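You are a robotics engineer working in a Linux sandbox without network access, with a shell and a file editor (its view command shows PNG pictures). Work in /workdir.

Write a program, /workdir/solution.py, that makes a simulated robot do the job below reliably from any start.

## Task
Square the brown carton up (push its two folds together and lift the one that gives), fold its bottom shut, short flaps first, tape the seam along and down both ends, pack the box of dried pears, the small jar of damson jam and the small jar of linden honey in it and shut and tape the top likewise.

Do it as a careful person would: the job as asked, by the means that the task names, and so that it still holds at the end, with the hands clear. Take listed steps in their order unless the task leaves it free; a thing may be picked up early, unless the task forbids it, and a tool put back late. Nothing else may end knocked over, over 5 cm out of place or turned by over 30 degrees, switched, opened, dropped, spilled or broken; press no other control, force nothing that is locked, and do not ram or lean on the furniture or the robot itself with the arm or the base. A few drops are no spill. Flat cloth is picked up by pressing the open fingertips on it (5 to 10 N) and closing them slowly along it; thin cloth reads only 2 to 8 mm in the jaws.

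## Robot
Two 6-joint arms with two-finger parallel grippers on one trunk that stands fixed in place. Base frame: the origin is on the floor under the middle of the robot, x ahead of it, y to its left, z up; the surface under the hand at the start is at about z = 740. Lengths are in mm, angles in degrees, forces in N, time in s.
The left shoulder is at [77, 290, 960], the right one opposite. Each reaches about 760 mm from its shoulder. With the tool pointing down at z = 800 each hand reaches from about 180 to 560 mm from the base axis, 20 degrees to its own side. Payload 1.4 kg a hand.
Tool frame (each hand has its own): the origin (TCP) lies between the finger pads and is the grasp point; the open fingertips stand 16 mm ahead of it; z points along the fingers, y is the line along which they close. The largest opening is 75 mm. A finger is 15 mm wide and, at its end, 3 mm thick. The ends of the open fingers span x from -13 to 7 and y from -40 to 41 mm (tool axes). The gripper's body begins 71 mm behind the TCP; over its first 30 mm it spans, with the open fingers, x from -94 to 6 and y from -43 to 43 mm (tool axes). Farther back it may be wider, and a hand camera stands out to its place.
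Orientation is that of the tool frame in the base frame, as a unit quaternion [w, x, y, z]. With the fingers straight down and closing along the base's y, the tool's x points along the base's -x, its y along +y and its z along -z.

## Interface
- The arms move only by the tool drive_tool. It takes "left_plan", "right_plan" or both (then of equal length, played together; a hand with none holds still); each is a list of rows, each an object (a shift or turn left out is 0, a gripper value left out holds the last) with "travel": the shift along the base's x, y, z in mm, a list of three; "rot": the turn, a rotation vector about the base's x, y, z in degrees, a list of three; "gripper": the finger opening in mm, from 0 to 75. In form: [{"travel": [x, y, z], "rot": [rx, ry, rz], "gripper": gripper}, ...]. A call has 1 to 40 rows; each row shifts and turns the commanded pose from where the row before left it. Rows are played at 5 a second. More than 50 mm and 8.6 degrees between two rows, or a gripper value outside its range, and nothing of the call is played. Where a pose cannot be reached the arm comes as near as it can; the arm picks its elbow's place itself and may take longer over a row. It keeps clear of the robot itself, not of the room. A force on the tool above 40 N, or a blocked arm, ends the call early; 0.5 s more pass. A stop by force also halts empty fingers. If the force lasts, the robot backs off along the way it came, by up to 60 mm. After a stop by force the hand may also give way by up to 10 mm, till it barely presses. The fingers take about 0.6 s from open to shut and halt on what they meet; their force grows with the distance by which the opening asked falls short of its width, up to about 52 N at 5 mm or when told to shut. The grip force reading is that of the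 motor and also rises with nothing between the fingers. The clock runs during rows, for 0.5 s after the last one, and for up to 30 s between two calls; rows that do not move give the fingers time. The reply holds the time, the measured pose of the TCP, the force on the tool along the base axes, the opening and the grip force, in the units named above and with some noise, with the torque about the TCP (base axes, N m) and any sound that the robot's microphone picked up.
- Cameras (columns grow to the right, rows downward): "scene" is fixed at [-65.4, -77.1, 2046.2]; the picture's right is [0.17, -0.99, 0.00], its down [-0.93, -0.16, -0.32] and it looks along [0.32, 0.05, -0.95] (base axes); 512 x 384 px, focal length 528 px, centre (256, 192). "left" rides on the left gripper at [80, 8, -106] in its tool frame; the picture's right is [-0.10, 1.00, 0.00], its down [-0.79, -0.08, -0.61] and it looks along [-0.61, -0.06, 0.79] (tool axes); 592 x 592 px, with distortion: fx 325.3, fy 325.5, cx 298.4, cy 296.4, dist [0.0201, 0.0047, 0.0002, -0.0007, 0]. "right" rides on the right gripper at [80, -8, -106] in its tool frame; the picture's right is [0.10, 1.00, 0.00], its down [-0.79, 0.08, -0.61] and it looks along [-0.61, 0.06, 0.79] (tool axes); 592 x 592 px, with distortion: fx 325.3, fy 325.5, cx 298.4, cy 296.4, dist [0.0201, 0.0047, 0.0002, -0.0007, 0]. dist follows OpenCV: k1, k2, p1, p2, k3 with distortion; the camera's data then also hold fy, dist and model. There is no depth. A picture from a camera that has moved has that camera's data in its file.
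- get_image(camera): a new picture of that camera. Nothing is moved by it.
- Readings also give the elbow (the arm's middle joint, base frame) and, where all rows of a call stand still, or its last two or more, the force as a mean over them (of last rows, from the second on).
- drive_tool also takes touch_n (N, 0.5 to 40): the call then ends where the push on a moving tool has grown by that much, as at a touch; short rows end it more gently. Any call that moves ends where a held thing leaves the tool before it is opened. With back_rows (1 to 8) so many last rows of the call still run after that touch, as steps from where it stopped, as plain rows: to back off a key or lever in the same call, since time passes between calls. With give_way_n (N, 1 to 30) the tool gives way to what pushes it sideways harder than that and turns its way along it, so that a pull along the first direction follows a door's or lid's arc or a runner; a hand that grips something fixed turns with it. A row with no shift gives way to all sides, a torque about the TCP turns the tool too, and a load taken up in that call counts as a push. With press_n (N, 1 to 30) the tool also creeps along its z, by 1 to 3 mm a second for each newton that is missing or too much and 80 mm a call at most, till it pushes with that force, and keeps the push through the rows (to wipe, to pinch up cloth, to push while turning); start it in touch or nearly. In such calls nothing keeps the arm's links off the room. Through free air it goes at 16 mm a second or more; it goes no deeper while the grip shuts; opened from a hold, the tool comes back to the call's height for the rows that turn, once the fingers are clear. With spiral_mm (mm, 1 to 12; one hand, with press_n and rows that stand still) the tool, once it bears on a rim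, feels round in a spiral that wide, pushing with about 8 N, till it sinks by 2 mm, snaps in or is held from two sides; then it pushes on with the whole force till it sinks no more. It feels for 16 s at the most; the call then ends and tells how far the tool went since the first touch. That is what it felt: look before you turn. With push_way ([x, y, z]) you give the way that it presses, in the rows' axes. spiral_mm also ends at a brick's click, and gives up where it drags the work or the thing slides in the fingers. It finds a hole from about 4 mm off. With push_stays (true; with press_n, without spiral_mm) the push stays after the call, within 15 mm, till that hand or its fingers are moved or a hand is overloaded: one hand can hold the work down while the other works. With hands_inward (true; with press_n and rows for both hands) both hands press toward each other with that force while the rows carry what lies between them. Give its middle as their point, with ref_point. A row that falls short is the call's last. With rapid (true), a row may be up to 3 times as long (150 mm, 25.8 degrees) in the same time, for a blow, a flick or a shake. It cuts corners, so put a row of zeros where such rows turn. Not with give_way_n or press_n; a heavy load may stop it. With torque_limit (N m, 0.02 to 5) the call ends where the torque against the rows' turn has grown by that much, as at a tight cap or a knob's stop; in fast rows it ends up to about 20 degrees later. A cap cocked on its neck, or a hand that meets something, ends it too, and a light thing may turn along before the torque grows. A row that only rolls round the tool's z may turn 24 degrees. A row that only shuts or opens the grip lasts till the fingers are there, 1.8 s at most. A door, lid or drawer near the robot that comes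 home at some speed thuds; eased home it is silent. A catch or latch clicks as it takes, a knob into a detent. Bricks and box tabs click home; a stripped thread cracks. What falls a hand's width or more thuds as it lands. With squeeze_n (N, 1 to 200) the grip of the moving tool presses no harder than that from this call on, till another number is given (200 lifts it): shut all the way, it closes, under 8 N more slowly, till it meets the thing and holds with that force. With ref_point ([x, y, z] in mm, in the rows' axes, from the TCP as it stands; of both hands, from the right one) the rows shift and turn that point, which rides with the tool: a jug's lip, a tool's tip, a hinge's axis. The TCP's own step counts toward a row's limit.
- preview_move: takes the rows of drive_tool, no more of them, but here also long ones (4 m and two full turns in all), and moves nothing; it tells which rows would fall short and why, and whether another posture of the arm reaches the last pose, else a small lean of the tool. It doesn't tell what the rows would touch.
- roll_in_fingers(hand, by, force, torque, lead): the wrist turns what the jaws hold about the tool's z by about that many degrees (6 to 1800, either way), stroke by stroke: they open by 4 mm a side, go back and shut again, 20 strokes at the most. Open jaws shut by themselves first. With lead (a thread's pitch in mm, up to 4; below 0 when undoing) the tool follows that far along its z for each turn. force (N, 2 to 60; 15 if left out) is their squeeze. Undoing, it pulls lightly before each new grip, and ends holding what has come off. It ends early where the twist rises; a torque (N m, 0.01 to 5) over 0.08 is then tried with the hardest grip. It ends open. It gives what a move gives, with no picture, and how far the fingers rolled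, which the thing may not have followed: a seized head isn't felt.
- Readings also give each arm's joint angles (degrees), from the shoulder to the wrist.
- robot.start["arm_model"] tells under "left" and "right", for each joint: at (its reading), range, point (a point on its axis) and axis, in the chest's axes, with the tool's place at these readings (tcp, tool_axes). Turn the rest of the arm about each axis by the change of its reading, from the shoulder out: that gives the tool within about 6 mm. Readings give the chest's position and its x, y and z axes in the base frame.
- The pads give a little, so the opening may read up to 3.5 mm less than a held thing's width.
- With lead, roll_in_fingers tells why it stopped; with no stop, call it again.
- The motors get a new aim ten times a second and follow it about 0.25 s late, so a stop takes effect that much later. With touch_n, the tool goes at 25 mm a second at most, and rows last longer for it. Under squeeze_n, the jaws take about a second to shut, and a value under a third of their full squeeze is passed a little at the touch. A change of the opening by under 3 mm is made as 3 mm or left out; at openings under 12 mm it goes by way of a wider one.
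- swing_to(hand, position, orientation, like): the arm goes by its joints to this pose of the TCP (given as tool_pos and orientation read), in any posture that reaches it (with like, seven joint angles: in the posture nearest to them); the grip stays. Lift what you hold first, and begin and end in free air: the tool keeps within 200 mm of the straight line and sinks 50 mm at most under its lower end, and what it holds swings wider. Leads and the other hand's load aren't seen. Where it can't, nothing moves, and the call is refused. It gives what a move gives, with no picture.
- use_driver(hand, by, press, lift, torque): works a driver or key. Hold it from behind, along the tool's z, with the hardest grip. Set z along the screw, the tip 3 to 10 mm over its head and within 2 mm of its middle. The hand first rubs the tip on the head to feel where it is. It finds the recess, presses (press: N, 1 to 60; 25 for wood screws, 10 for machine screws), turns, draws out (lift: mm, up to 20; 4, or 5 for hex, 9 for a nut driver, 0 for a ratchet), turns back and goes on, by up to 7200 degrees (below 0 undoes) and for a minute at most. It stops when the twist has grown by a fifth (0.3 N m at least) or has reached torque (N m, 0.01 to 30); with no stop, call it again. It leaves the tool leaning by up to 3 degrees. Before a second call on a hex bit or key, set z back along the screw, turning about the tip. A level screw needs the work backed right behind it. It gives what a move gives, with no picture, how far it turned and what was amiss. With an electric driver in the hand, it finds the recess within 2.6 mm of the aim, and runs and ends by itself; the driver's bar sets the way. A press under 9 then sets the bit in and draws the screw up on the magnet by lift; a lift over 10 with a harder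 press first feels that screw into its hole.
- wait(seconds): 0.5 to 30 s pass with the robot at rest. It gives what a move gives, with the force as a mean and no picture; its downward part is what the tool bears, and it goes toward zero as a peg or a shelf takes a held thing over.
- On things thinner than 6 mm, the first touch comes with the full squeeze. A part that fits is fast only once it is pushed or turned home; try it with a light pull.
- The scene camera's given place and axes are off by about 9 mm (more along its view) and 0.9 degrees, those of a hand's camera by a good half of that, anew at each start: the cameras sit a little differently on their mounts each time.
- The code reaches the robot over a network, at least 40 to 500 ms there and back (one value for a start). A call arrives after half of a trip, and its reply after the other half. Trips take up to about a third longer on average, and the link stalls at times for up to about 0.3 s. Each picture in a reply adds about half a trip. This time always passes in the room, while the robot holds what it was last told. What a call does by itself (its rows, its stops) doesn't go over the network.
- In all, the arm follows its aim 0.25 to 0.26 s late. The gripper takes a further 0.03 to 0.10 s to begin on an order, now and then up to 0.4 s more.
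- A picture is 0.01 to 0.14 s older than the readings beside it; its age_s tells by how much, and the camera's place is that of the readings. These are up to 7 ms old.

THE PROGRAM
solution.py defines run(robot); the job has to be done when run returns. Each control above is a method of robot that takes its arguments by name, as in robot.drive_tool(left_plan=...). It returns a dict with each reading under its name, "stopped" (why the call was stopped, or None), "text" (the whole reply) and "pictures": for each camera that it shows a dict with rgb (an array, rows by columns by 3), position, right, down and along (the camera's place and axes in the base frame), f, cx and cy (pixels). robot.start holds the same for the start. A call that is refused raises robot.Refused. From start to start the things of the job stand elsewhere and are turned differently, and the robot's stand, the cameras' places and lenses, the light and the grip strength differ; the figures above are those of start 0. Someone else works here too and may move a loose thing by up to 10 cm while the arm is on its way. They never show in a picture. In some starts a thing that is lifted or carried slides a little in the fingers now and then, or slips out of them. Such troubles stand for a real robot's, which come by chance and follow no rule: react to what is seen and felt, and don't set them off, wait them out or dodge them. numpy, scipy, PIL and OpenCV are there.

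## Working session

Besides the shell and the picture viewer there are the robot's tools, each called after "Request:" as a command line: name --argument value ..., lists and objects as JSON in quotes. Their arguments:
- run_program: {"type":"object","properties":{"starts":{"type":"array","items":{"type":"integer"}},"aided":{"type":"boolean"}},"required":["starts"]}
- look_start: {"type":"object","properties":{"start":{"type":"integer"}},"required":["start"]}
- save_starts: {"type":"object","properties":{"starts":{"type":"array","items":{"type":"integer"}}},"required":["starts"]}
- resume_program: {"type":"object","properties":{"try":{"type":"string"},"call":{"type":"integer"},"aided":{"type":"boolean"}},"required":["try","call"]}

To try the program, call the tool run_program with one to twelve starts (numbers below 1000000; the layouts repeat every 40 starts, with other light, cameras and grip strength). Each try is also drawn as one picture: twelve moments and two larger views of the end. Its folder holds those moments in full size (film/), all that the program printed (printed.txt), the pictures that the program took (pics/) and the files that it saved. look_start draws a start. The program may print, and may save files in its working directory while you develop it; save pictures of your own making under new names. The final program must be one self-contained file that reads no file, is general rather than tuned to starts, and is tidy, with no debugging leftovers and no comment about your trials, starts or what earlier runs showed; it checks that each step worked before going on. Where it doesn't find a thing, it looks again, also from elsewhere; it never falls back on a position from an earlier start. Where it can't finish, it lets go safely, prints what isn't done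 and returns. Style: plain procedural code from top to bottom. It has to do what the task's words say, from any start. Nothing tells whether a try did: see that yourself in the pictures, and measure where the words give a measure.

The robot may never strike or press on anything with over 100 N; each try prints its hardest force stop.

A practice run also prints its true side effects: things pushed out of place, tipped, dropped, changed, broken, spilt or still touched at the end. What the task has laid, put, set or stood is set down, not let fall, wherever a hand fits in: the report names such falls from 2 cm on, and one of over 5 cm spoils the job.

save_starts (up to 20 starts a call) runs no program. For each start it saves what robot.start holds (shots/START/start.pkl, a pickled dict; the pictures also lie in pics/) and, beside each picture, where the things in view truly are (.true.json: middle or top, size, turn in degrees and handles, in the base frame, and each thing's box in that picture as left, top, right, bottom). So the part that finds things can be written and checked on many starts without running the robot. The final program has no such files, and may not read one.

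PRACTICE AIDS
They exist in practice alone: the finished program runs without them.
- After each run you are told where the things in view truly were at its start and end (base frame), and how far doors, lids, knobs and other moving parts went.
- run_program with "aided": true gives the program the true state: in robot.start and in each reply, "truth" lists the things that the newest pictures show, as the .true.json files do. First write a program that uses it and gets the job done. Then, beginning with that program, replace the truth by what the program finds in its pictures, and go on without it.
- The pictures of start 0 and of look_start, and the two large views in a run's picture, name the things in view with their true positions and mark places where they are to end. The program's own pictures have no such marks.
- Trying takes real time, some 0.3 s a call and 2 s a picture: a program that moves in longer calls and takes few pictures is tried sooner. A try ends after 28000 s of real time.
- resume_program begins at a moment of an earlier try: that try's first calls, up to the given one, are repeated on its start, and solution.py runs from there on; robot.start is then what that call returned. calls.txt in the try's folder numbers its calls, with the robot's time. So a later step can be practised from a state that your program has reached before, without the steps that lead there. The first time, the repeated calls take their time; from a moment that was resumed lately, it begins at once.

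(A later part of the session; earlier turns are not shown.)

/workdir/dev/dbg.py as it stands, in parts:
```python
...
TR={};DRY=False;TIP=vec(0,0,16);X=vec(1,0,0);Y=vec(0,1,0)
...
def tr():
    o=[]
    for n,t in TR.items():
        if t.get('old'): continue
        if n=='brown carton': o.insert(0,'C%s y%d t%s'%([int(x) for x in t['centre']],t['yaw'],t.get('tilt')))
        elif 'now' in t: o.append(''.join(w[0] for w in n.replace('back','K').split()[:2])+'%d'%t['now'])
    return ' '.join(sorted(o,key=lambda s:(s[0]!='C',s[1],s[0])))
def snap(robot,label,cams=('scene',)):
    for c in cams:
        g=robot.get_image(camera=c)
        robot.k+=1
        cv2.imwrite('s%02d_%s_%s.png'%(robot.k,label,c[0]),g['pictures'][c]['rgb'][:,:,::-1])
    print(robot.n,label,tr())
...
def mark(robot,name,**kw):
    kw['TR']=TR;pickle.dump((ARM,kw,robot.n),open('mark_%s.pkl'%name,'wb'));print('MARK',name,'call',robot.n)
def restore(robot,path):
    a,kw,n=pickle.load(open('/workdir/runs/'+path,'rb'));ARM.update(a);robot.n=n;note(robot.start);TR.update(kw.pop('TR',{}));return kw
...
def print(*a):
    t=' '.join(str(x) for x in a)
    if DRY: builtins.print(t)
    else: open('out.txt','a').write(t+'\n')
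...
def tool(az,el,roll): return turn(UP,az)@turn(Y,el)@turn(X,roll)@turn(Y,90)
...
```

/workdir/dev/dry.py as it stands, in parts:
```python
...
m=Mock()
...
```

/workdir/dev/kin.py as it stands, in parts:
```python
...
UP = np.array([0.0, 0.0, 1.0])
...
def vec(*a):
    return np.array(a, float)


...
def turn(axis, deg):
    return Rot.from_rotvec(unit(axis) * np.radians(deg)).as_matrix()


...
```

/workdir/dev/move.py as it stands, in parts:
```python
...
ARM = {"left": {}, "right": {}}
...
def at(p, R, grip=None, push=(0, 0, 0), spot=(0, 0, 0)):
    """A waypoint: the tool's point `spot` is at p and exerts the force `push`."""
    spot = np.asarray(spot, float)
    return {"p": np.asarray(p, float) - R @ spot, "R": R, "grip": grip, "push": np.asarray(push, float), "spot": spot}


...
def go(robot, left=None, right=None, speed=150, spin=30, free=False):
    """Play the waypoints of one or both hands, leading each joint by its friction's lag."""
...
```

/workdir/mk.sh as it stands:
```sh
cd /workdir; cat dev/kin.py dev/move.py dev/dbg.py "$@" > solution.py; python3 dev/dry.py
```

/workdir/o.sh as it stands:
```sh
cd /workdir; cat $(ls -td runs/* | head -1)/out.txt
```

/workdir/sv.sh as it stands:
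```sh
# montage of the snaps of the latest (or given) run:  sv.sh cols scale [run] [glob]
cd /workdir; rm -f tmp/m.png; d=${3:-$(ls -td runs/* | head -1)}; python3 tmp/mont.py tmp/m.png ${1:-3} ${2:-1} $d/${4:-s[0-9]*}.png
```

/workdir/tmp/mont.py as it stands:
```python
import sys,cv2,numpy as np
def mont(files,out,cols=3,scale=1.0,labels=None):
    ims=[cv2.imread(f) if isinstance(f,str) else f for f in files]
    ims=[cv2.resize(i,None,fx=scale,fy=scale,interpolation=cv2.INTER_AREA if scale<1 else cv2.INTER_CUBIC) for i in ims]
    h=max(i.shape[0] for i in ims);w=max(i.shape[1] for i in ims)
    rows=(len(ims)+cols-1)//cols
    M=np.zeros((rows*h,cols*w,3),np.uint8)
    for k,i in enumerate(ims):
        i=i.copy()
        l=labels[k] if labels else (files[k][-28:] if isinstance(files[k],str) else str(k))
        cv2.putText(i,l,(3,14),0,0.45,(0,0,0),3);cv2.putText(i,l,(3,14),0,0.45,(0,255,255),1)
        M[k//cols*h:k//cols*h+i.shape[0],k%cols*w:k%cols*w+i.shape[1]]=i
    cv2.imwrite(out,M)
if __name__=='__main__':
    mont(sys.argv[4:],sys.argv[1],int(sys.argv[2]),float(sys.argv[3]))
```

```bash
cd /workdir && ./o.sh | cut -c1-260; ./sv.sh 4 0.7 2>/dev/null
```

```text
l p[434.  42. 980.] e[ 0.  3. -1.] F[ 4. -1.  1.] g0 r p[ 393. -121.  986.] e[12. -0. 10.] F[3. 1. 1.] g0 C[362, -114, 861] y-48 t90 Kb21 fb53 lb88 rb87 Kt0 ft1 lt1 rt0 Kw92 lw87 rw87
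l p[436.  41. 980.] e[2. 2. 0.] F[ 4. -2.  1.] g0 r p[ 404. -105.  925.] e[ 4. -2. -3.] F[ 0. -1. 10.] g0 C[363, -114, 861] y-48 t90 Kb21 fb90 lb90 rb90 Kt0 ft1 lt1 rt0 Kw92 lw87 rw87
l p[408.  22. 968.] e[-6.  1. -3.] F[5. 1. 3.] g0 r p[ 406. -104.  925.] e[ 6. -0. -3.] F[-1. -1.  8.] g0 C[357, -119, 861] y-48 t90 Kb27 fb90 lb90 rb90 Kt0 ft7 lt1 rt0 Kw92 lw87 rw87
l p[396.  12. 963.] e[-10.  -1.  -1.] F[5. 2. 5.] g0 r p[ 408. -103.  924.] e[ 8.  0. -3.] F[ 0. -1.  7.] g0 C[351, -124, 860] y-48 t89 Kb36 fb90 lb90 rb90 Kt0 ft12 lt1 rt0 Kw92 lw87 rw87
l p[392.   8. 956.] e[-4.  3.  6.] F[4. 2. 7.] g0 r p[ 408. -103.  924.] e[ 8.  0. -3.] F[ 0. -2.  7.] g0 C[351, -124, 860] y-48 t89 Kb47 fb90 lb90 rb90 Kt0 ft12 lt1 rt0 Kw92 lw87 rw87
l p[392.   1. 926.] e[ 2.  0. -3.] F[0. 0. 8.] g0 r p[ 408. -102.  924.] e[ 8.  1. -3.] F[ 0.  0. 10.] g0 C[355, -120, 861] y-48 t90 Kb90 fb90 lb90 rb90 Kt3 ft8 lt1 rt0 Kw92 lw87 rw87
l p[420.  26. 982.] e[3. 1. 1.] F[-4.  1. -2.] g0 r p[ 385. -120.  988.] e[7. 3. 8.] F[-1.  2. -2.] g0 C[362, -118, 861] y-47 t90 Kb52 fb53 lb88 rb88 Kt1 ft1 lt1 rt0 Kw92 lw87 rw87
MARK f call 161
l p[365. -18. 994.] e[-0. -2.  3.] F[ 2. -2.  2.] g60 r p[ 496. -583.  820.] e[ 1. -5.  5.] F[-0.  0.  0.] g50 C[362, -118, 861] y-47 t90 Kb52 fb53 lb88 rb88 Kt1 ft1 lt1 rt0 Kw92 lw87 rw87
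l p[364. -17. 924.] e[-1. -1. -4.] F[ 0. -0.  9.] g45 r p[ 497. -583.  764.] e[ 2. -5.  1.] F[-0. -0.  1.] g50 C[361, -121, 861] y-46 t90 Kb88 fb90 lb89 rb89 Kt1 ft1 lt1 rt0 Kw92 lw87 rw87
l p[365. -17. 924.] e[-0. -1. -4.] F[ 0.  0. 11.] g45 r p[ 407. -494.  772.] e[-4. -2. -8.] F[ 4. -3. -5.] g22 C[361, -121, 861] y-46 t90 Kb88 fb90 lb89 rb89 Kt1 ft1 lt1 rt0 Kw92 lw87 rw87
l p[365. -17. 924.] e[-0. -1. -4.] F[-0. -0.  9.] g45 r p[ 413. -494.  761.] e[ 2. -2. -2.] F[-0. -2.  2.] g22 C[361, -121, 861] y-46 t90 Kb88 fb90 lb89 rb89 Kt1 ft1 lt1 rt0 Kw92 lw87 rw87
169 gun C[361, -121, 861] y-46 t90 Kb88 fb90 lb89 rb89 Kt1 ft1 lt1 rt0 Kw92 lw87 rw87
{'name': 'red tape gun', 'centre': [445.0, -435.0, 769.0], 'size': [307.0, 125.0, 58.0], 'yaw': 46.0, 'tilt': 0, 'foot_top_z': [740.0, 798.0], 'handles': [[393.0, -514.0, 769.0]]}
l p[366. -17. 924.] e[ 0. -1. -4.] F[ 0. -1. 10.] g45 r p[ 412. -489.  811.] e[-2.  3. -5.] F[1. 0. 1.] g55 C[361, -121, 861] y-46 t90 Kb88 fb90 lb89 rb89 Kt1 ft1 lt1 rt0 Kw92 lw87 rw87
l p[366. -17. 924.] e[ 0. -1. -4.] F[-1.  0. 10.] g45 r p[ 418. -496.  765.] e[ 4. -4.  2.] F[-0.  0.  1.] g55 C[361, -121, 861] y-46 t90 Kb88 fb90 lb89 rb89 Kt1 ft1 lt1 rt0 Kw92 lw87 rw87
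r p[ 416. -496.  764.] e[ 2. -3.  1.] F[0. 1. 3.] g22
173 g2 C[361, -121, 861] y-46 t90 Kb88 fb90 lb89 rb89 Kt1 ft1 lt1 rt0 Kw92 lw87 rw87
{'name': 'red tape gun', 'centre': [456.0, -444.0, 769.0], 'size': [307.0, 125.0, 58.0], 'yaw': 41.0, 'tilt': 0, 'foot_top_z': [740.0, 798.0], 'handles': [[397.0, -518.0, 769.0]]}
l p[366. -17. 924.] e[ 1. -1. -4.] F[-0.  0. 11.] g45 r p[ 419. -497.  933.] e[ 5. -4. -3.] F[ 1.  0. -6.] g22 C[361, -121, 861] y-46 t90 Kb88 fb90 lb89 rb89 Kt1 ft1 lt1 rt0 Kw92 lw87 rw87
{'name': 'red tape gun', 'centre': [457.0, -448.0, 935.0], 'size': [307.0, 125.0, 58.0], 'yaw': 41.0, 'tilt': 1, 'foot_top_z': [904.0, 967.0], 'handles': [[397.0, -522.0, 937.0]]}
MARK g call 174
line  [array([ 569., -302.,  987.]), array([ 540., -254., 1012.]), array([ 503., -227., 1011.]), array([ 477., -222.,  991.]), array([ 477., -236.,  960.]), array([ 508., -259.,  935.]), array([ 570., -280.,  930.]), array([ 531., -193.,  900.])]
l p[366. -17. 924.] e[ 1. -1. -4.] F[-2. -0. 10.] g45 r p[ 579. -236. 1096.] e[ 1.  1. -1.] F[ 6. -1. -2.] g22 C[361, -121, 861] y-46 t90 Kb88 fb90 lb89 rb89 Kt1 ft1 lt1 rt0 Kw92 lw87 rw87
{'name': 'red tape gun', 'centre': [572.0, -240.0, 1032.0], 'size': [307.0, 125.0, 58.0], 'yaw': 127.0, 'tilt': 92, 'foot_top_z': [867.0, 1197.0], 'handles': [[574.0, -247.0, 1127.0]]}
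177 up C[361, -121, 861] y-46 t90 Kb88 fb90 lb89 rb89 ft1 rt0 Kw92 lw87 rw87
MARK u call 177
```

View /workdir/tmp/m.png

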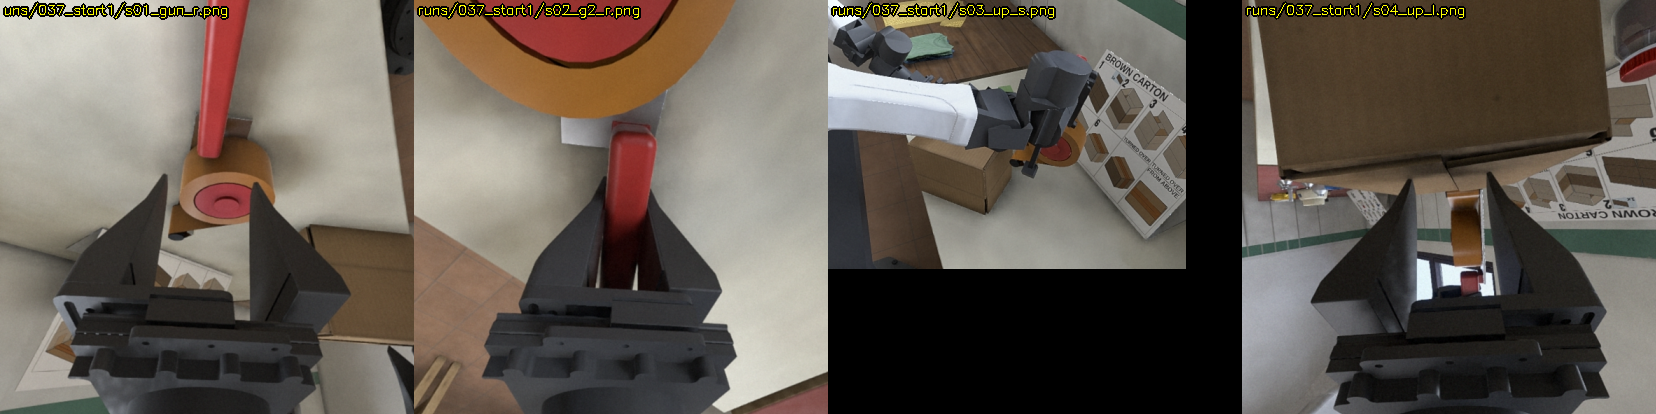

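```bash
cd /workdir
cat > dev/x2.py <<'E'
def main(robot):
    k=restore(robot,'037_start1/mark_u.pkl')
    K=[vec(415,-73,0),turn(UP,-46)];A=ARM['right']
    P=lambda x,y,z:K[0]+K[1]@vec(x,y,z)
    G=A['goal'];roller=G['R'].T@(P(146,-2,908)-G['p']);Rg=G['R'].T@turn(UP,-48)@turn(Y,105)@turn(X,90)
    U=lambda t:K[1]@turn(Y,t)@turn(X,90)@Rg.T
    def rp(): return K[1].T@(A['p']+A['R']@roller-K[0])
    Lh=K[1]@tool(0,40,0)
    def mv(s,z,t,fs=0,fz=0,hold=True,**kw):
        go(robot,right=at(P(s,0,z),U(t),spot=roller,push=K[1]@vec(fs,0,fz)),left=at(P(-60,0,918),Lh,spot=TIP,push=K[1]@vec(-0.7*fs,0,-9)) if hold else None,speed=40,spin=20,**kw)
        print(s,z,t,rp().round(),K[1].T@A['force'],K[1].T@ARM['left']['force'],tr())
    mv(135,865,105)
    mv(116,865,105,-3)
    mv(116,865,105,-6)
    mv(116,895,105,-6)
    snap(robot,'wall',('scene',))
    mv(116,914,105,-6)
    mv(112,923,105,-4,-4)
    mv(100,926,105,0,-6)
    mv(70,926,100,0,-7)
    snap(robot,'top',('scene','left'))
    mv(30,926,90,0,-7)
    snap(robot,'mid',('scene','left'))
    mark(robot,'m',K=K,Rg=Rg,roller=roller)
    print(list(TR))
E
./mk.sh dev/x2.py
```

```text
dry left [ 46.  11. 121.   5.  91.   1.] [ 47.  12. 123.  10.  92.   2.] t=14
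dry right [ -7. -10.  94. -19.  33. -13.] [ 15.  18. 115.   1.  63.   8.] t=14
```

Request:
resume_program --try "037_start1" --call 177 --aided true

```text
start 1: the program ran to its end; ended at 504 s after 14 calls; force stops 0; side effects: parcel back bottom is still touched; parcel front bottom is still touched; parcel gun is still touched; picture: runs/038_start1/film.png
truly, at the start (base frame, mm): brown carton middle [446.0, -31.0, 742.0], turned -75.0 degrees; box of dried pears middle [648.0, 197.0, 770.0], turned -98.0 degrees; brown carton inside top [403.0, -43.0, 813.0], turned -75.0 degrees; small jar of damson jam middle [620.0, 29.0, 776.0], turned 70.0 degrees; small jar of linden honey middle [533.0, 219.0, 776.0], turned -125.0 degrees; brown carton front bottom flap middle [363.0, -54.0, 742.0], turned to 0.0 degrees (shut 90.0, open 0.0); brown carton left bottom flap middle [359.0, -24.0, 748.0], turned to 0.0 degrees (shut 90.0, open 0.0); brown carton back bottom flap middle [399.0, -189.0, 751.0], turned to 0.0 degrees (shut 90.0, open 0.0); brown carton left wall middle [438.0, -2.0, 748.0], turned to 2.0 degrees (shut 90.0, open 0.0); brown carton right bottom flap middle [411.0, -217.0, 744.0], turned to -0.0 degrees (shut 90.0, open 0.0); brown carton back wall middle [482.0, -167.0, 751.0], turned to 178.0 degrees (shut 90.0, open 0.0); brown carton right wall middle [490.0, -196.0, 744.0], turned to 2.0 degrees (shut 90.0, open 0.0); brown carton left top flap middle [518.0, 19.0, 748.0], turned to 0.0 degrees (shut 90.0, open 0.0); brown carton front top flap middle [529.0, -9.0, 742.0], turned to 0.0 degrees (shut 90.0, open 0.0); brown carton back top flap middle [566.0, -144.0, 751.0], turned to 0.0 degrees (shut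 90.0, open 0.0); brown carton right top flap middle [570.0, -174.0, 744.0], turned to -0.0 degrees (shut 90.0, open 0.0)
truly, at the end (base frame, mm): brown carton middle [320.0, -85.0, 861.0], turned -47.0 degrees; box of dried pears middle [648.0, 197.0, 770.0], turned -98.0 degrees; brown carton inside top [372.0, -35.0, 906.0], turned -47.0 degrees; small jar of damson jam middle [620.0, 29.0, 776.0], turned 70.0 degrees; small jar of linden honey middle [543.0, 214.0, 776.0], turned -122.0 degrees; brown carton back bottom flap middle [403.0, -15.0, 913.0], turned to 88.2 degrees (shut 90.0, open 0.0); brown carton front bottom flap middle [346.0, -60.0, 912.0], turned to 90.0 degrees (shut 90.0, open 0.0); brown carton left bottom flap middle [328.0, 9.0, 908.0], turned to 89.7 degrees (shut 90.0, open 0.0); brown carton right bottom flap middle [421.0, -85.0, 908.0], turned to 89.7 degrees (shut 90.0, open 0.0); red tape gun middle [475.0, -158.0, 1033.0], turned -103.0 degrees; brown carton left wall middle [305.0, 36.0, 861.0], turned to 87.2 degrees (shut 90.0, open 0.0); brown carton right wall middle [444.0, -112.0, 861.0], turned to 87.2 degrees (shut 90.0, open 0.0); brown carton front top flap middle [321.0, -84.0, 775.0], turned to 1.1 degrees (shut 90.0, open 0.0); brown carton right top flap middle [444.0, -112.0, 779.0], turned to 0.0 degrees (shut 90.0, open 0.0)
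truly, parts that move: brown carton front bottom flap turns from 90 (shut) to 0 (open) degrees: 0 at the start, 0 to 90.3 on the way, 90 at the end; brown carton left bottom flap turns from 90 (shut) to 0 (open) degrees: 0 at the start, 0 to 90 on the way, 89.7 at the end; brown carton back bottom flap turns from 90 (shut) to 0 (open) degrees: 0 at the start, 0 to 90.3 on the way, 88.2 at the end; brown carton left wall turns from 90 (shut) to 0 (open) degrees: 2 at the start, 2 to 87.9 on the way, 87.2 at the end; brown carton right bottom flap turns from 90 (shut) to 0 (open) degrees: -0 at the start, -0 to 90 on the way, 89.7 at the end; brown carton back wall turns from 90 (shut) to 0 (open) degrees: 178 at the start, 92.1 to 178 on the way, 92.1 at the end; brown carton right wall turns from 90 (shut) to 0 (open) degrees: 2 at the start, 2 to 87.9 on the way, 87.2 at the end; brown carton left top flap turns from 90 (shut) to 0 (open) degrees: 0 at the start, 0 to 1.1 on the way, 1.1 at the end
```

```bash
cd /workdir && ./o.sh | cut -c1-600; ./sv.sh 3 1 2>/dev/null
```

```text
135 865 105 [144.   3. 872.] [ 0.9 -0.5 -3. ] [-2.6  0.8  7.8] C[361, -121, 861] y-46 t90 Kb88 fb90 lb89 rb89 ft1 rt0 Kw92 lw87 rw87
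116 865 105 [114.  -1. 866.] [ 6.6  2.  -2.8] [-2.  1.  7.] C[361, -120, 861] y-46 t90 Kb88 fb90 lb89 rb89 ft1 rt0 Kw92 lw87 rw87
116 865 105 [ 84.  -1. 869.] [ 4.8  2.4 -3.5] [-2.3 -0.3  5.7] C[346, -100, 861] y-43 t90 Kb87 fb88 lb89 rb89 ft1 rt0 Kw92 lw87 rw87
116 895 105 [ 70. -10. 894.] [ 1.2 -0.3 -7.1] [-2.2  0.3  5.7] C[335, -91, 861] y-42 t90 Kb86 fb87 lb89 rb89 ft1 rt0 Kw92 lw87 rw87
182 wall C[335, -91, 861] y-42 t90 Kb86 fb87 lb89 rb89 ft1 rt0 Kw92 lw87 rw87
116 914 105 [ 67. -10. 917.] [ 2.2 -1.2 -6.5] [-1.3  1.1  5.3] C[335, -91, 861] y-42 t90 Kb85 fb87 lb89 rb89 ft1 rt0 Kw92 lw87 rw87
112 923 105 [ 69. -14. 915.] [ 0.7 -0.9 -6. ] [-1.4 -0.   6.2] C[335, -91, 861] y-42 t90 Kb85 fb87 lb89 rb89 ft1 rt0 Kw92 lw87 rw87
100 926 105 [100. -13. 896.] [ 4.2  2.6 -2.6] [1.1 0.5 7.2] C[335, -91, 861] y-42 t90 Kb88 fb90 lb89 rb89 ft1 rt0 Kw92 lw87 rw87
70 926 100 [ 73. -19. 891.] [ 3.1  2.9 -2.2] [-0.2  1.1  7.1] C[335, -91, 861] y-42 t90 Kb88 fb90 lb89 rb89 ft1 rt0 Kw92 lw87 rw87
188 top C[335, -91, 861] y-42 t90 Kb88 fb90 lb89 rb89 ft1 rt0 lw87 rw87
30 926 90 [ 59. -28. 891.] [ 5.1  1.9 -3.5] [-0.5  0.1  8.5] C[320, -85, 861] y-47 t90 Kb88 fb90 lb89 rb89 ft1 rt0 lw87 rw87
191 mid C[320, -85, 861] y-47 t90 Kb88 fb90 lb89 rb89 ft1 rt0 lw87 rw87
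MARK m call 191
['brown carton', 'box of dried pears', 'inside', 'small jar of damson jam', 'small jar of linden honey', 'left bottom flap', 'left wall', 'front bottom flap', 'back bottom flap', 'red tape gun', 'back wall', 'right bottom flap', 'front top flap', 'right wall', 'right top flap', 'carton leaflet', 'back top flap', 'left top flap', 'folded green t-shirt']
```

View /workdir/tmp/m.png

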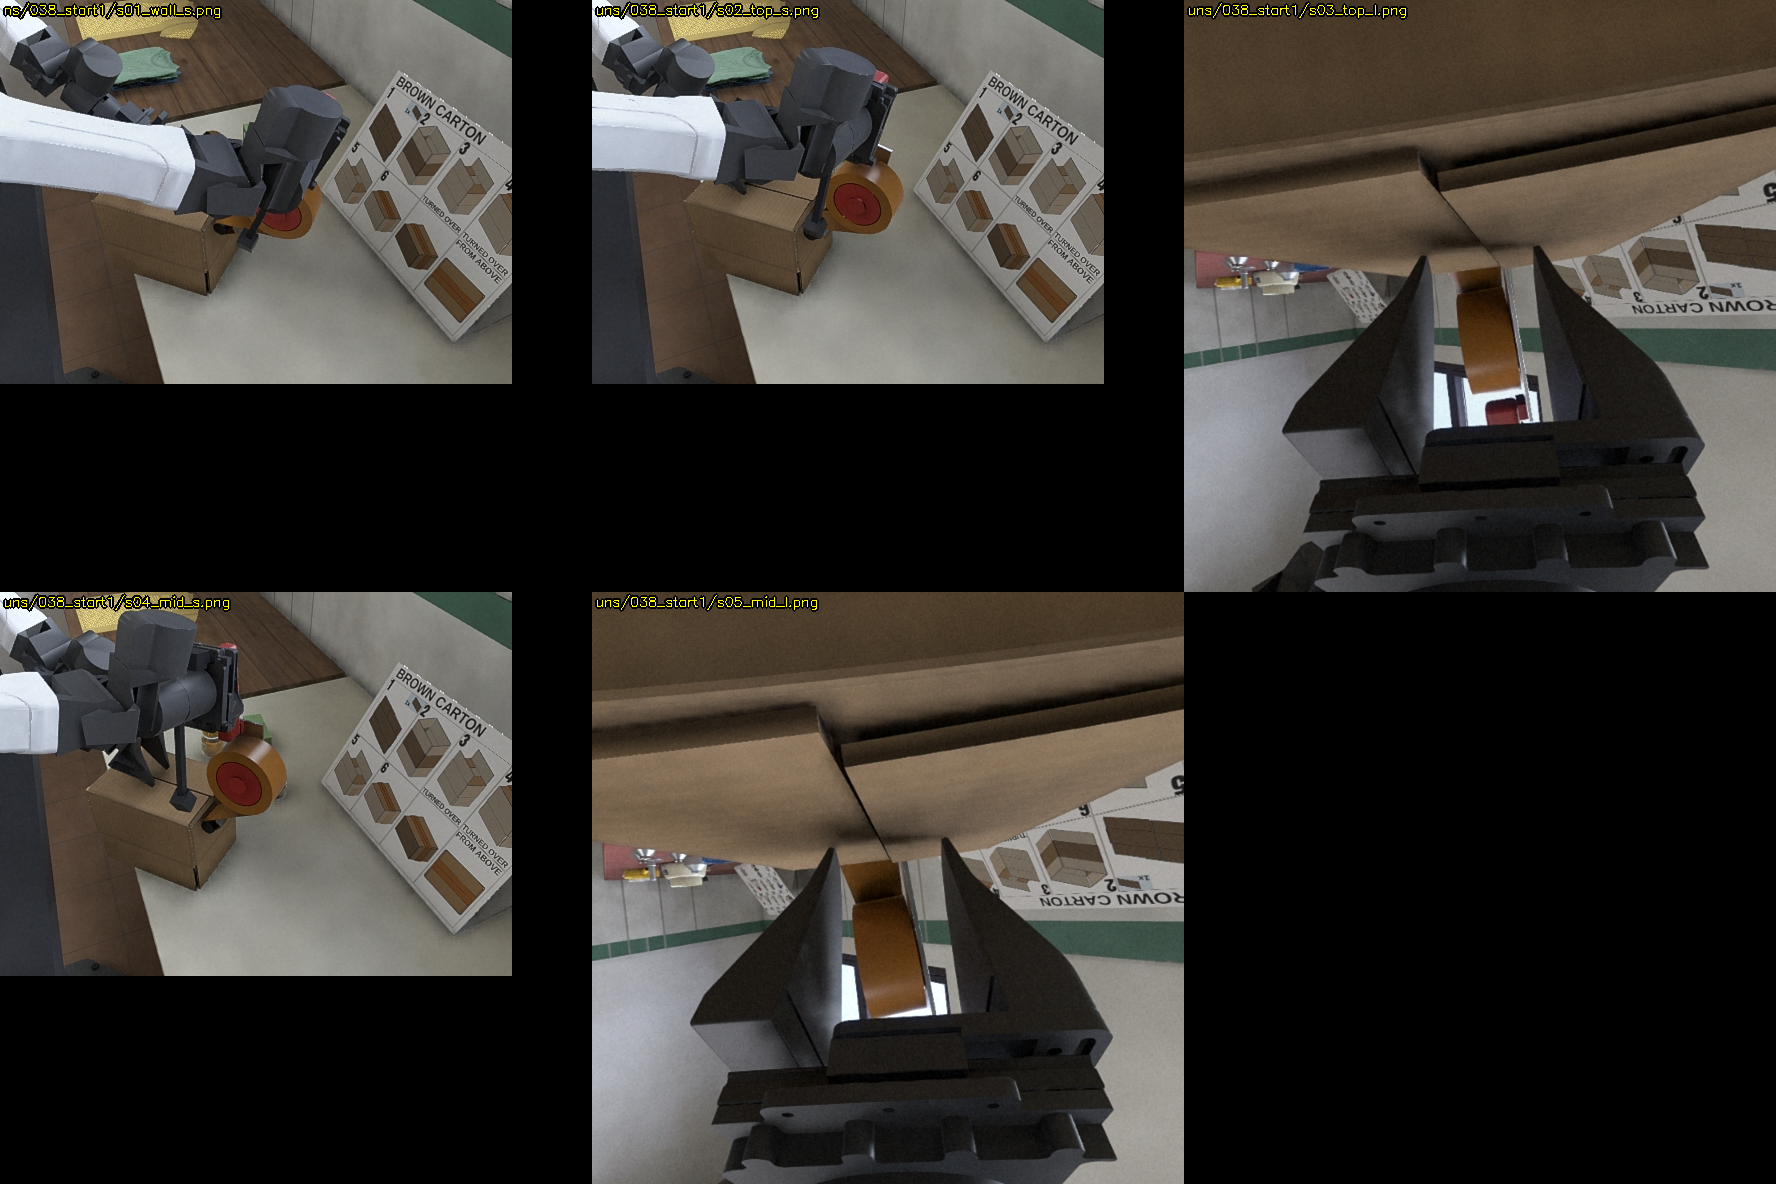

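```bash
cd /workdir && python3 - <<'E'
import cv2,numpy as np
ims=[cv2.resize(cv2.imread('runs/038_start1/%s.png'%n)[170:300,170:320],None,fx=4,fy=4,interpolation=cv2.INTER_CUBIC) for n in('s01_wall_s','s02_top_s','s04_mid_s')]
cv2.imwrite('tmp/m.png',np.clip(np.hstack(ims)*1.7,0,255))
E
ls runs/038_start1/film
```

```text
00_416s.png
01_438s.png
02_438s.png
03_465s.png
04_490s.png
05_490s.png
06_491s.png
07_491s.png
08_499s.png
09_503s.png
10_503s.png
11_504s.png[ WARN:0@0.064] global loadsave.cpp:1063 imwrite_ Unsupported depth image for selected encoder is fallbacked to CV_8U.
```

View /workdir/tmp/m.png

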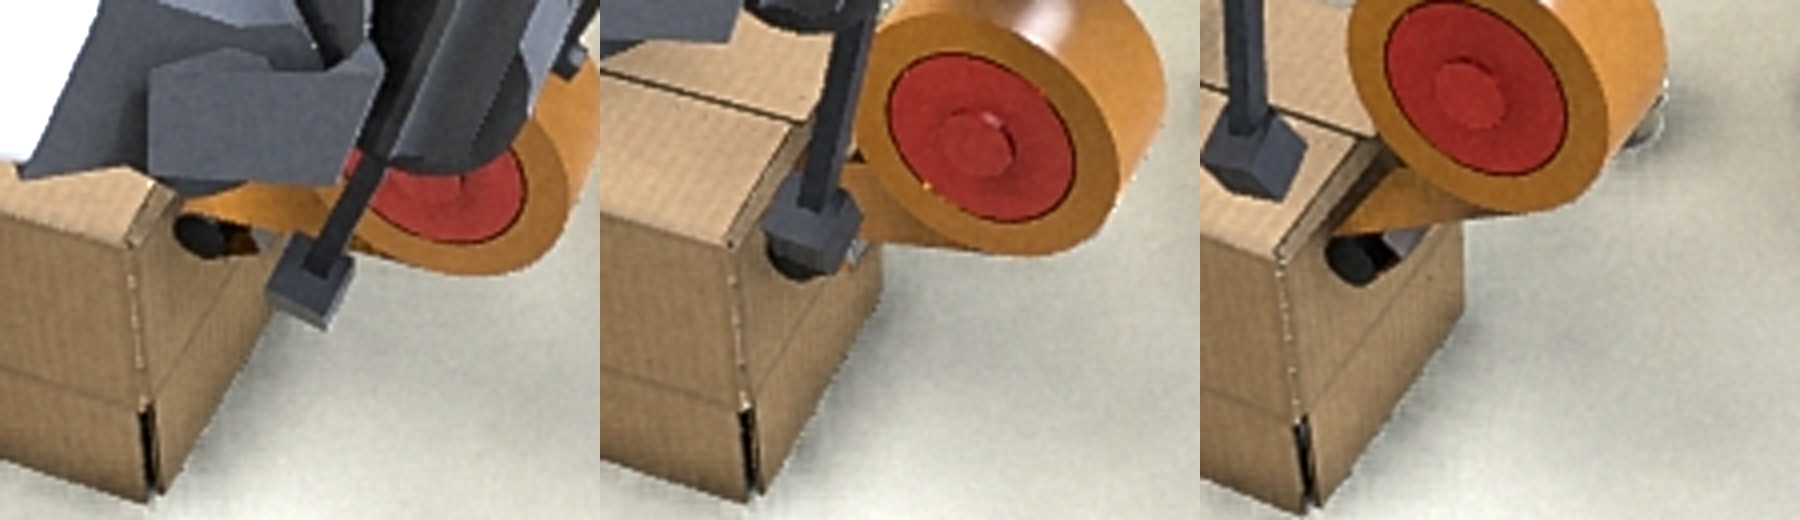

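```bash
cd /workdir && python3 - <<'E'
s=open('dev/x2.py').read()
s=s[:s.index("    mv(135,865,105)")]+'''    mv(140,950,90)
    mv(90,945,55)
    mv(90,926,55,0,-3)
    mv(60,926,55,0,-3)
    snap(robot,'f3',('scene',))
    mv(60,926,55,0,-7)
    mv(30,926,55,0,-7)
    snap(robot,'f7',('scene',))
    mv(30,926,55,0,-12)
    mv(0,926,60,0,-12)
    snap(robot,'f12',('scene','left'))
    mark(robot,'m',K=K,Rg=Rg,roller=roller)
'''
s=s.replace("0,-9))","0,-16))")
open('dev/x2.py','w').write(s)
E
./mk.sh dev/x2.py
cat > zv.sh <<'E'
# zoomed montage of scene snaps: zv.sh x0 y0 x1 y1 zoom cols [glob] [run]
cd /workdir; d=${8:-$(ls -td runs/* | head -1)}; python3 - "$@" <<P
import cv2,numpy as np,glob,sys
x0,y0,x1,y1=map(int,sys.argv[1:5]);z=float(sys.argv[5]);c=int(sys.argv[6])
ims=[]
for f in sorted(glob.glob('$d/${7:-s*_s}.png')):
    i=cv2.resize(cv2.imread(f)[y0:y1,x0:x1],None,fx=z,fy=z,interpolation=cv2.INTER_CUBIC);i=(255*(i/255.)**0.7).astype('uint8')
    cv2.putText(i,f.split('/')[-1][:-4],(3,14),0,0.5,(0,255,255),1);ims.append(i)
ims+=[ims[0]*0]*(-len(ims)%c)
cv2.imwrite('tmp/m.png',np.vstack([np.hstack(ims[i:i+c]) for i in range(0,len(ims),c)]))
P
E
chmod +x zv.sh
```

```text
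dry left [ 46.  11. 123.  10.  90.   1.] [ 47.  14. 124.  16.  92.   2.] t=15
dry right [ -7. -19.  92. -15.  40. -43.] [ 50.  13. 130.   1. 101.  -4.] t=15
```

Request:
resume_program --try "037_start1" --call 177 --aided true

```text
start 1: the program ran to its end; ended at 505 s after 12 calls; force stops 0; side effects: parcel back bottom is still touched; parcel front bottom is still touched; parcel gun is still touched; picture: runs/039_start1/film.png
truly, at the start (base frame, mm): brown carton middle [446.0, -31.0, 742.0], turned -75.0 degrees; box of dried pears middle [648.0, 197.0, 770.0], turned -98.0 degrees; brown carton inside top [403.0, -43.0, 813.0], turned -75.0 degrees; small jar of damson jam middle [620.0, 29.0, 776.0], turned 70.0 degrees; small jar of linden honey middle [533.0, 219.0, 776.0], turned -125.0 degrees; brown carton front bottom flap middle [363.0, -54.0, 742.0], turned to 0.0 degrees (shut 90.0, open 0.0); brown carton left bottom flap middle [359.0, -24.0, 748.0], turned to 0.0 degrees (shut 90.0, open 0.0); brown carton back bottom flap middle [399.0, -189.0, 751.0], turned to 0.0 degrees (shut 90.0, open 0.0); brown carton left wall middle [438.0, -2.0, 748.0], turned to 2.0 degrees (shut 90.0, open 0.0); brown carton right bottom flap middle [411.0, -217.0, 744.0], turned to -0.0 degrees (shut 90.0, open 0.0); brown carton back wall middle [482.0, -167.0, 751.0], turned to 178.0 degrees (shut 90.0, open 0.0); brown carton right wall middle [490.0, -196.0, 744.0], turned to 2.0 degrees (shut 90.0, open 0.0); brown carton left top flap middle [518.0, 19.0, 748.0], turned to 0.0 degrees (shut 90.0, open 0.0); brown carton front top flap middle [529.0, -9.0, 742.0], turned to 0.0 degrees (shut 90.0, open 0.0); brown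 carton back top flap middle [566.0, -144.0, 751.0], turned to 0.0 degrees (shut 90.0, open 0.0); brown carton right top flap middle [570.0, -174.0, 744.0], turned to -0.0 degrees (shut 90.0, open 0.0)
truly, at the end (base frame, mm): brown carton middle [360.0, -121.0, 861.0], turned -46.0 degrees; box of dried pears middle [648.0, 197.0, 770.0], turned -98.0 degrees; brown carton inside top [412.0, -71.0, 906.0], turned -46.0 degrees; small jar of damson jam middle [620.0, 29.0, 776.0], turned 70.0 degrees; brown carton left bottom flap middle [367.0, -27.0, 908.0], turned to 90.0 degrees (shut 90.0, open 0.0); brown carton front bottom flap middle [386.0, -96.0, 912.0], turned to 90.3 degrees (shut 90.0, open 0.0); brown carton left wall middle [344.0, 0.0, 861.0], turned to 87.2 degrees (shut 90.0, open 0.0); brown carton back bottom flap middle [443.0, -51.0, 912.0], turned to 90.3 degrees (shut 90.0, open 0.0); red tape gun middle [402.0, -75.0, 1071.0], turned -50.0 degrees; brown carton back wall middle [468.0, -26.0, 861.0], turned to 92.8 degrees (shut 90.0, open 0.0); brown carton right bottom flap middle [461.0, -120.0, 908.0], turned to 90.0 degrees (shut 90.0, open 0.0); brown carton front top flap middle [361.0, -120.0, 775.0], turned to 2.0 degrees (shut 90.0, open 0.0); brown carton right wall middle [485.0, -147.0, 861.0], turned to 87.2 degrees (shut 90.0, open 0.0); brown carton right top flap middle [485.0, -147.0, 779.0], turned to 0.0 degrees (shut 90.0, open 0.0)
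truly, parts that move: brown carton front bottom flap turns from 90 (shut) to 0 (open) degrees: 0 at the start, 0 to 90.3 on the way, 90.3 at the end; brown carton left bottom flap turns from 90 (shut) to 0 (open) degrees: 0 at the start, 0 to 90 on the way, 90 at the end; brown carton back bottom flap turns from 90 (shut) to 0 (open) degrees: 0 at the start, 0 to 90.3 on the way, 90.3 at the end; brown carton left wall turns from 90 (shut) to 0 (open) degrees: 2 at the start, 2 to 87.2 on the way, 87.2 at the end; brown carton right bottom flap turns from 90 (shut) to 0 (open) degrees: -0 at the start, -0 to 90 on the way, 90 at the end; brown carton back wall turns from 90 (shut) to 0 (open) degrees: 178 at the start, 92.8 to 178 on the way, 92.8 at the end; brown carton right wall turns from 90 (shut) to 0 (open) degrees: 2 at the start, 2 to 87.2 on the way, 87.2 at the end; brown carton left top flap turns from 90 (shut) to 0 (open) degrees: 0 at the start, 0 to 0 on the way, 0 at the end
```

```bash
cd /workdir && ./o.sh | cut -c1-130; ./zv.sh 100 120 320 320 2 3
```

```text
140 950 90 [147.   6. 955.] [ 2.7  1.3 -3.8] [-1.6  0.5 13.9] C[361, -121, 861] y-46 t90 Kb89 fb90 lb90 rb90 ft1 rt0 Kw92 lw87 rw8
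90 945 55 [ 88.   1. 949.] [ 1.7  3.6 -1.8] [-1.1 -0.  13.8] C[361, -121, 861] y-46 t90 Kb89 fb90 lb90 rb90 ft1 rt0 Kw92 lw87 rw87
   ! 180 heard: rip
90 926 55 [ 91.  -2. 925.] [ 0.2 -0.5  1.2] [-1.9  1.  14.8] C[361, -121, 861] y-46 t90 Kb90 fb90 lb90 rb90 ft1 rt0 Kw92 lw87 rw87
60 926 55 [ 62.  -2. 926.] [ 0.9  3.4 -0.5] [-1.6  0.8 14.1] C[361, -121, 861] y-46 t90 Kb90 fb90 lb90 rb90 ft1 rt0 Kw92 lw87 rw87
182 f3 C[361, -121, 861] y-46 t90 Kb90 fb90 lb90 rb90 ft1 rt0 Kw92 lw87 rw87
   ! 183 heard: rip
60 926 55 [ 60.  -3. 924.] [1.4 2.4 4.1] [-1.1  0.8 14.4] C[361, -121, 861] y-46 t90 Kb90 fb90 lb90 rb90 ft1 rt0 Kw92 lw87 rw87
   ! 184 heard: rip
30 926 55 [ 39.  -8. 924.] [ 3.  -0.2  3.3] [-1.4  1.  14.6] C[361, -121, 861] y-46 t90 Kb90 fb90 lb90 rb90 ft1 rt0 Kw92 lw87 rw87
185 f7 C[361, -121, 861] y-46 t90 Kb90 fb90 lb90 rb90 ft1 rt0 Kw92 lw87 rw87
30 926 55 [ 37.  -9. 922.] [ 3.9 -1.   6.3] [-1.4  0.3 14.2] C[361, -121, 861] y-46 t90 Kb90 fb90 lb90 rb90 ft1 rt0 Kw92 lw87 rw87
   ! 187 heard: rip
0 926 60 [ 25. -16. 923.] [ 5.3 -1.8  5.2] [-0.7  0.4 14.5] C[360, -121, 861] y-46 t90 Kb90 fb90 lb90 rb90 ft2 rt0 Kw92 lw87 rw87
189 f12 C[360, -121, 861] y-46 t90 Kb90 fb90 lb90 rb90 ft2 rt0 Kw92 lw87 rw87
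MARK m call 189
```

View /workdir/tmp/m.png

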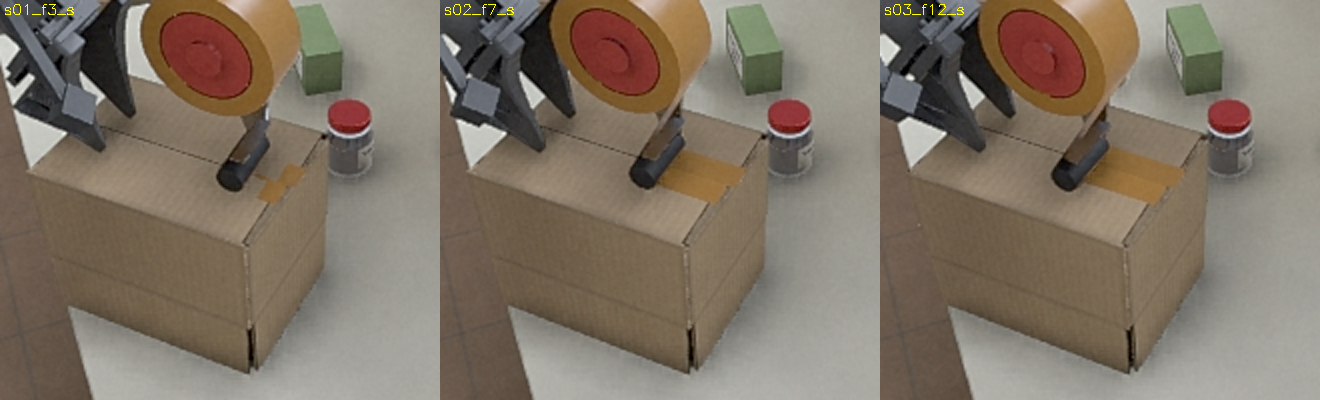

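```bash
cd /workdir
python3 - <<'E'
s=open('dev/x2.py').read()
s=s[:s.index("    mv(140,950,90)")]+'''    mv(25,926,60,0,0)
    mv(25,960,60)
    snap(robot,'lift',('scene',))
    mv(140,950,90)
    mv(135,895,105)
    for t in(105,120,135):
        mv(125,895,t)
        mv(116,895,t,-4)
        mv(116,895,t,-8)
        snap(robot,'w%d'%t,('scene',))
        mv(116,895,t,0)
    mv(116,895,135,-7)
    mv(116,860,135,-7)
    mv(116,860,135,0)
    mv(160,900,110,0)
    go(robot,left=[at(P(-60,0,918),Lh,spot=TIP),at(P(-80,0,975),Lh,spot=TIP)])
    snap(robot,'free',('scene',))
    mark(robot,'m',K=K,Rg=Rg,roller=roller)
'''
s=s.replace("0,-16))","0,-19))").replace("037_start1/mark_u","039_start1/mark_m")
a=s.index("    G=A['goal']");b=s.index("    U=lambda")
s=s[:a]+"    roller=k['roller'];Rg=k['Rg']\n"+s[b:]
open('dev/x2.py','w').write(s)
E
./mk.sh dev/x2.py
```

```text
dry left [ 47.  -2. 114.   1.  92.   2.] [ 47.  15. 124.  19.  92.   2.] t=40
dry right [-15. -20.  78. -27.  18. -37.] [ 48.  41. 126.   1.  98.  36.] t=40
```

Request:
resume_program --try "039_start1" --call 189 --aided true

```text
start 1: the program ran to its end; ended at 555 s after 26 calls; force stops 0; side effects: parcel gun is still touched; picture: runs/040_start1/film.png
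truly, at the start (base frame, mm): brown carton middle [446.0, -31.0, 742.0], turned -75.0 degrees; box of dried pears middle [648.0, 197.0, 770.0], turned -98.0 degrees; brown carton inside top [403.0, -43.0, 813.0], turned -75.0 degrees; small jar of damson jam middle [620.0, 29.0, 776.0], turned 70.0 degrees; small jar of linden honey middle [533.0, 219.0, 776.0], turned -125.0 degrees; brown carton front bottom flap middle [363.0, -54.0, 742.0], turned to 0.0 degrees (shut 90.0, open 0.0); brown carton left bottom flap middle [359.0, -24.0, 748.0], turned to 0.0 degrees (shut 90.0, open 0.0); brown carton back bottom flap middle [399.0, -189.0, 751.0], turned to 0.0 degrees (shut 90.0, open 0.0); brown carton left wall middle [438.0, -2.0, 748.0], turned to 2.0 degrees (shut 90.0, open 0.0); brown carton right bottom flap middle [411.0, -217.0, 744.0], turned to -0.0 degrees (shut 90.0, open 0.0); brown carton back wall middle [482.0, -167.0, 751.0], turned to 178.0 degrees (shut 90.0, open 0.0); brown carton right wall middle [490.0, -196.0, 744.0], turned to 2.0 degrees (shut 90.0, open 0.0); brown carton left top flap middle [518.0, 19.0, 748.0], turned to 0.0 degrees (shut 90.0, open 0.0); brown carton front top flap middle [529.0, -9.0, 742.0], turned to 0.0 degrees (shut 90.0, open 0.0); brown carton back top flap middle [566.0, -144.0, 751.0], turned to 0.0 degrees (shut 90.0, open 0.0); brown carton right top flap middle [570.0, -174.0, 744.0], turned to -0.0 degrees (shut 90.0, open 0.0)
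truly, at the end (base frame, mm): brown carton middle [363.0, -114.0, 861.0], turned -42.0 degrees; box of dried pears middle [648.0, 197.0, 770.0], turned -98.0 degrees; brown carton inside top [411.0, -61.0, 906.0], turned -42.0 degrees; small jar of damson jam middle [620.0, 29.0, 776.0], turned 70.0 degrees; small jar of linden honey middle [543.0, 214.0, 776.0], turned -122.0 degrees; brown carton left bottom flap middle [363.0, -20.0, 908.0], turned to 90.0 degrees (shut 90.0, open 0.0); red tape gun middle [597.0, -261.0, 1013.0], turned 127.0 degrees; brown carton front bottom flap middle [387.0, -88.0, 912.0], turned to 90.3 degrees (shut 90.0, open 0.0); brown carton back bottom flap middle [440.0, -38.0, 912.0], turned to 90.3 degrees (shut 90.0, open 0.0); brown carton left wall middle [338.0, 5.0, 861.0], turned to 87.2 degrees (shut 90.0, open 0.0); brown carton back wall middle [464.0, -12.0, 861.0], turned to 92.8 degrees (shut 90.0, open 0.0); brown carton right wall middle [489.0, -131.0, 861.0], turned to 87.2 degrees (shut 90.0, open 0.0); brown carton front top flap middle [364.0, -113.0, 775.0], turned to 1.8 degrees (shut 90.0, open 0.0); brown carton right top flap middle [489.0, -131.0, 779.0], turned to 0.0 degrees (shut 90.0, open 0.0); carton leaflet middle [840.0, -185.0, 873.0], turned -86.0 degrees
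truly, parts that move: brown carton front bottom flap turns from 90 (shut) to 0 (open) degrees: 0 at the start, 0 to 90.3 on the way, 90.3 at the end; brown carton left bottom flap turns from 90 (shut) to 0 (open) degrees: 0 at the start, 0 to 90 on the way, 90 at the end; brown carton back bottom flap turns from 90 (shut) to 0 (open) degrees: 0 at the start, 0 to 90.3 on the way, 90.3 at the end; brown carton left wall turns from 90 (shut) to 0 (open) degrees: 2 at the start, 2 to 87.2 on the way, 87.2 at the end; brown carton right bottom flap turns from 90 (shut) to 0 (open) degrees: -0 at the start, -0 to 90 on the way, 90 at the end; brown carton back wall turns from 90 (shut) to 0 (open) degrees: 178 at the start, 92.8 to 178 on the way, 92.8 at the end; brown carton right wall turns from 90 (shut) to 0 (open) degrees: 2 at the start, 2 to 87.2 on the way, 87.2 at the end; brown carton left top flap turns from 90 (shut) to 0 (open) degrees: 0 at the start, 0 to 0 on the way, 0 at the end
```

```bash
cd /workdir && ./o.sh | cut -c1-120; ./zv.sh 120 120 340 320 1.6 5
```

```text
25 926 60 [ 30.  -5. 926.] [-0.5  1.8 -4.1] [-0.6  0.3 17.4] C[360, -121, 861] y-46 t90 Kb90 fb90 lb90 rb90 ft2 rt0 Kw92
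25 960 60 [ 29.   5. 965.] [-0.7 -1.6 -6.4] [-0.1 -0.3 16.9] C[360, -121, 861] y-46 t90 Kb90 fb90 lb90 rb90 ft2 rt0 Kw92
192 lift C[360, -121, 861] y-46 t90 Kb90 fb90 lb90 rb90 ft2 rt0 Kw92 lw87 rw87
   ! 193 heard: snap
140 950 90 [147.   2. 952.] [-3.6 -2.5 -7.2] [-1.1  0.1 17. ] C[360, -121, 861] y-46 t90 Kb90 fb90 lb90 rb90 ft2 rt0 Kw9
135 895 105 [141.   3. 897.] [-0.   0.8 -2.6] [-0.6  0.4 16.1] C[360, -121, 861] y-46 t90 Kb90 fb90 lb90 rb90 ft1 rt0 Kw
125 895 105 [133.   3. 894.] [ 4.1  3.1 -2.1] [-0.4  0.4 16.8] C[360, -121, 861] y-46 t90 Kb90 fb90 lb90 rb90 ft1 rt0 Kw
116 895 105 [113.   1. 897.] [ 7.5  2.5 -2.1] [-1.2 -0.1 16.5] C[361, -120, 861] y-45 t90 Kb90 fb90 lb90 rb90 ft1 rt0 Kw
   ! 197 heard: rip
116 895 105 [101.   2. 899.] [10.3  3.9 -3.2] [-1.1  0.5 14.2] C[362, -115, 863] y-43 t90 Kb90 fb90 lb90 rb90 ft1 rt0 Kw
198 w105 C[362, -115, 863] y-43 t90 Kb90 fb90 lb90 rb90 ft1 rt0 Kw92 lw87 rw87
116 895 105 [113.   4. 898.] [ 3.   0.3 -2.9] [ 1.1  0.4 17.3] C[364, -117, 861] y-42 t90 Kb90 fb90 lb90 rb90 ft1 rt0 Kw
125 895 120 [130.   3. 893.] [-4.8 -2.1 -4.6] [ 0.3  1.3 16.2] C[364, -117, 861] y-42 t90 Kb90 fb90 lb90 rb90 ft1 rt0 Kw
116 895 120 [108.   3. 898.] [ 8.3  2.7 -4.6] [-1.4 -0.  15.9] C[364, -117, 861] y-42 t90 Kb90 fb90 lb90 rb90 ft1 rt0 Kw
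116 895 120 [104.   2. 900.] [10.5  2.7 -3.3] [-1.9 -0.5 13.3] C[363, -116, 862] y-42 t90 Kb90 fb90 lb90 rb90 ft1 rt0 Kw
203 w120 C[362, -115, 863] y-42 t90 Kb90 fb90 lb90 ft1 rt0 Kw92 lw87 rw87
116 895 120 [113.   3. 897.] [ 2.7  3.4 -3.6] [ 0.1 -0.2 16.4] C[364, -116, 861] y-42 t90 Kb90 fb90 lb90 ft1 rt0 Kw92 lw
125 895 135 [129.   3. 894.] [-5.6 -2.1 -4.6] [-0.6  0.5 16.9] C[364, -117, 861] y-42 t90 Kb90 fb90 lb90 ft1 rt0 Kw92 lw
116 895 135 [108.   2. 898.] [ 6.7  2.7 -4.1] [ 0.5  0.1 16. ] C[364, -116, 861] y-42 t90 Kb90 fb90 lb90 ft1 rt0 Kw92 lw
116 895 135 [103.   1. 900.] [ 8.8  2.2 -4.5] [-0.4 -0.3 14.4] C[362, -115, 864] y-42 t90 Kb90 fb90 lb90 ft1 rt0 Kw92 lw
208 w135 C[362, -115, 864] y-42 t90 Kb90 fb90 lb90 rb90 ft1 rt0 Kw92 lw87 rw87
116 895 135 [113.   3. 894.] [ 3.7  2.1 -5.5] [ 0.9  1.2 15.9] C[364, -116, 861] y-42 t90 Kb90 fb90 lb90 rb90 ft1 rt0 Kw
116 895 135 [106.   2. 898.] [ 9.3  2.3 -4.7] [-1.1  0.3 14.8] C[364, -116, 861] y-42 t90 Kb90 fb90 lb90 rb90 ft1 rt0 Kw
   ! 211 heard: rip
116 860 135 [104.   2. 872.] [ 5.4  0.1 -1. ] [-0.6  0.5 14.5] C[363, -114, 861] y-42 t90 Kb90 fb90 lb90 rb90 ft1 rt0 Kw
116 860 135 [114.   5. 866.] [-1.3 -0.1 -3.1] [ 0.1  0.1 17.1] C[363, -114, 861] y-42 t90 Kb90 fb90 lb90 rb90 ft1 rt0 Kw
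160 900 110 [168.   4. 896.] [-0.6 -0.1 -6.2] [ 0.4 -0.3 16.5] C[363, -114, 861] y-42 t90 Kb90 fb90 lb90 rb90 ft1 rt0 Kw
215 free C[363, -114, 861] y-42 t90 Kb90 fb90 lb90 ft1 rt0 Kw92 lw87 rw87
MARK m call 215
```

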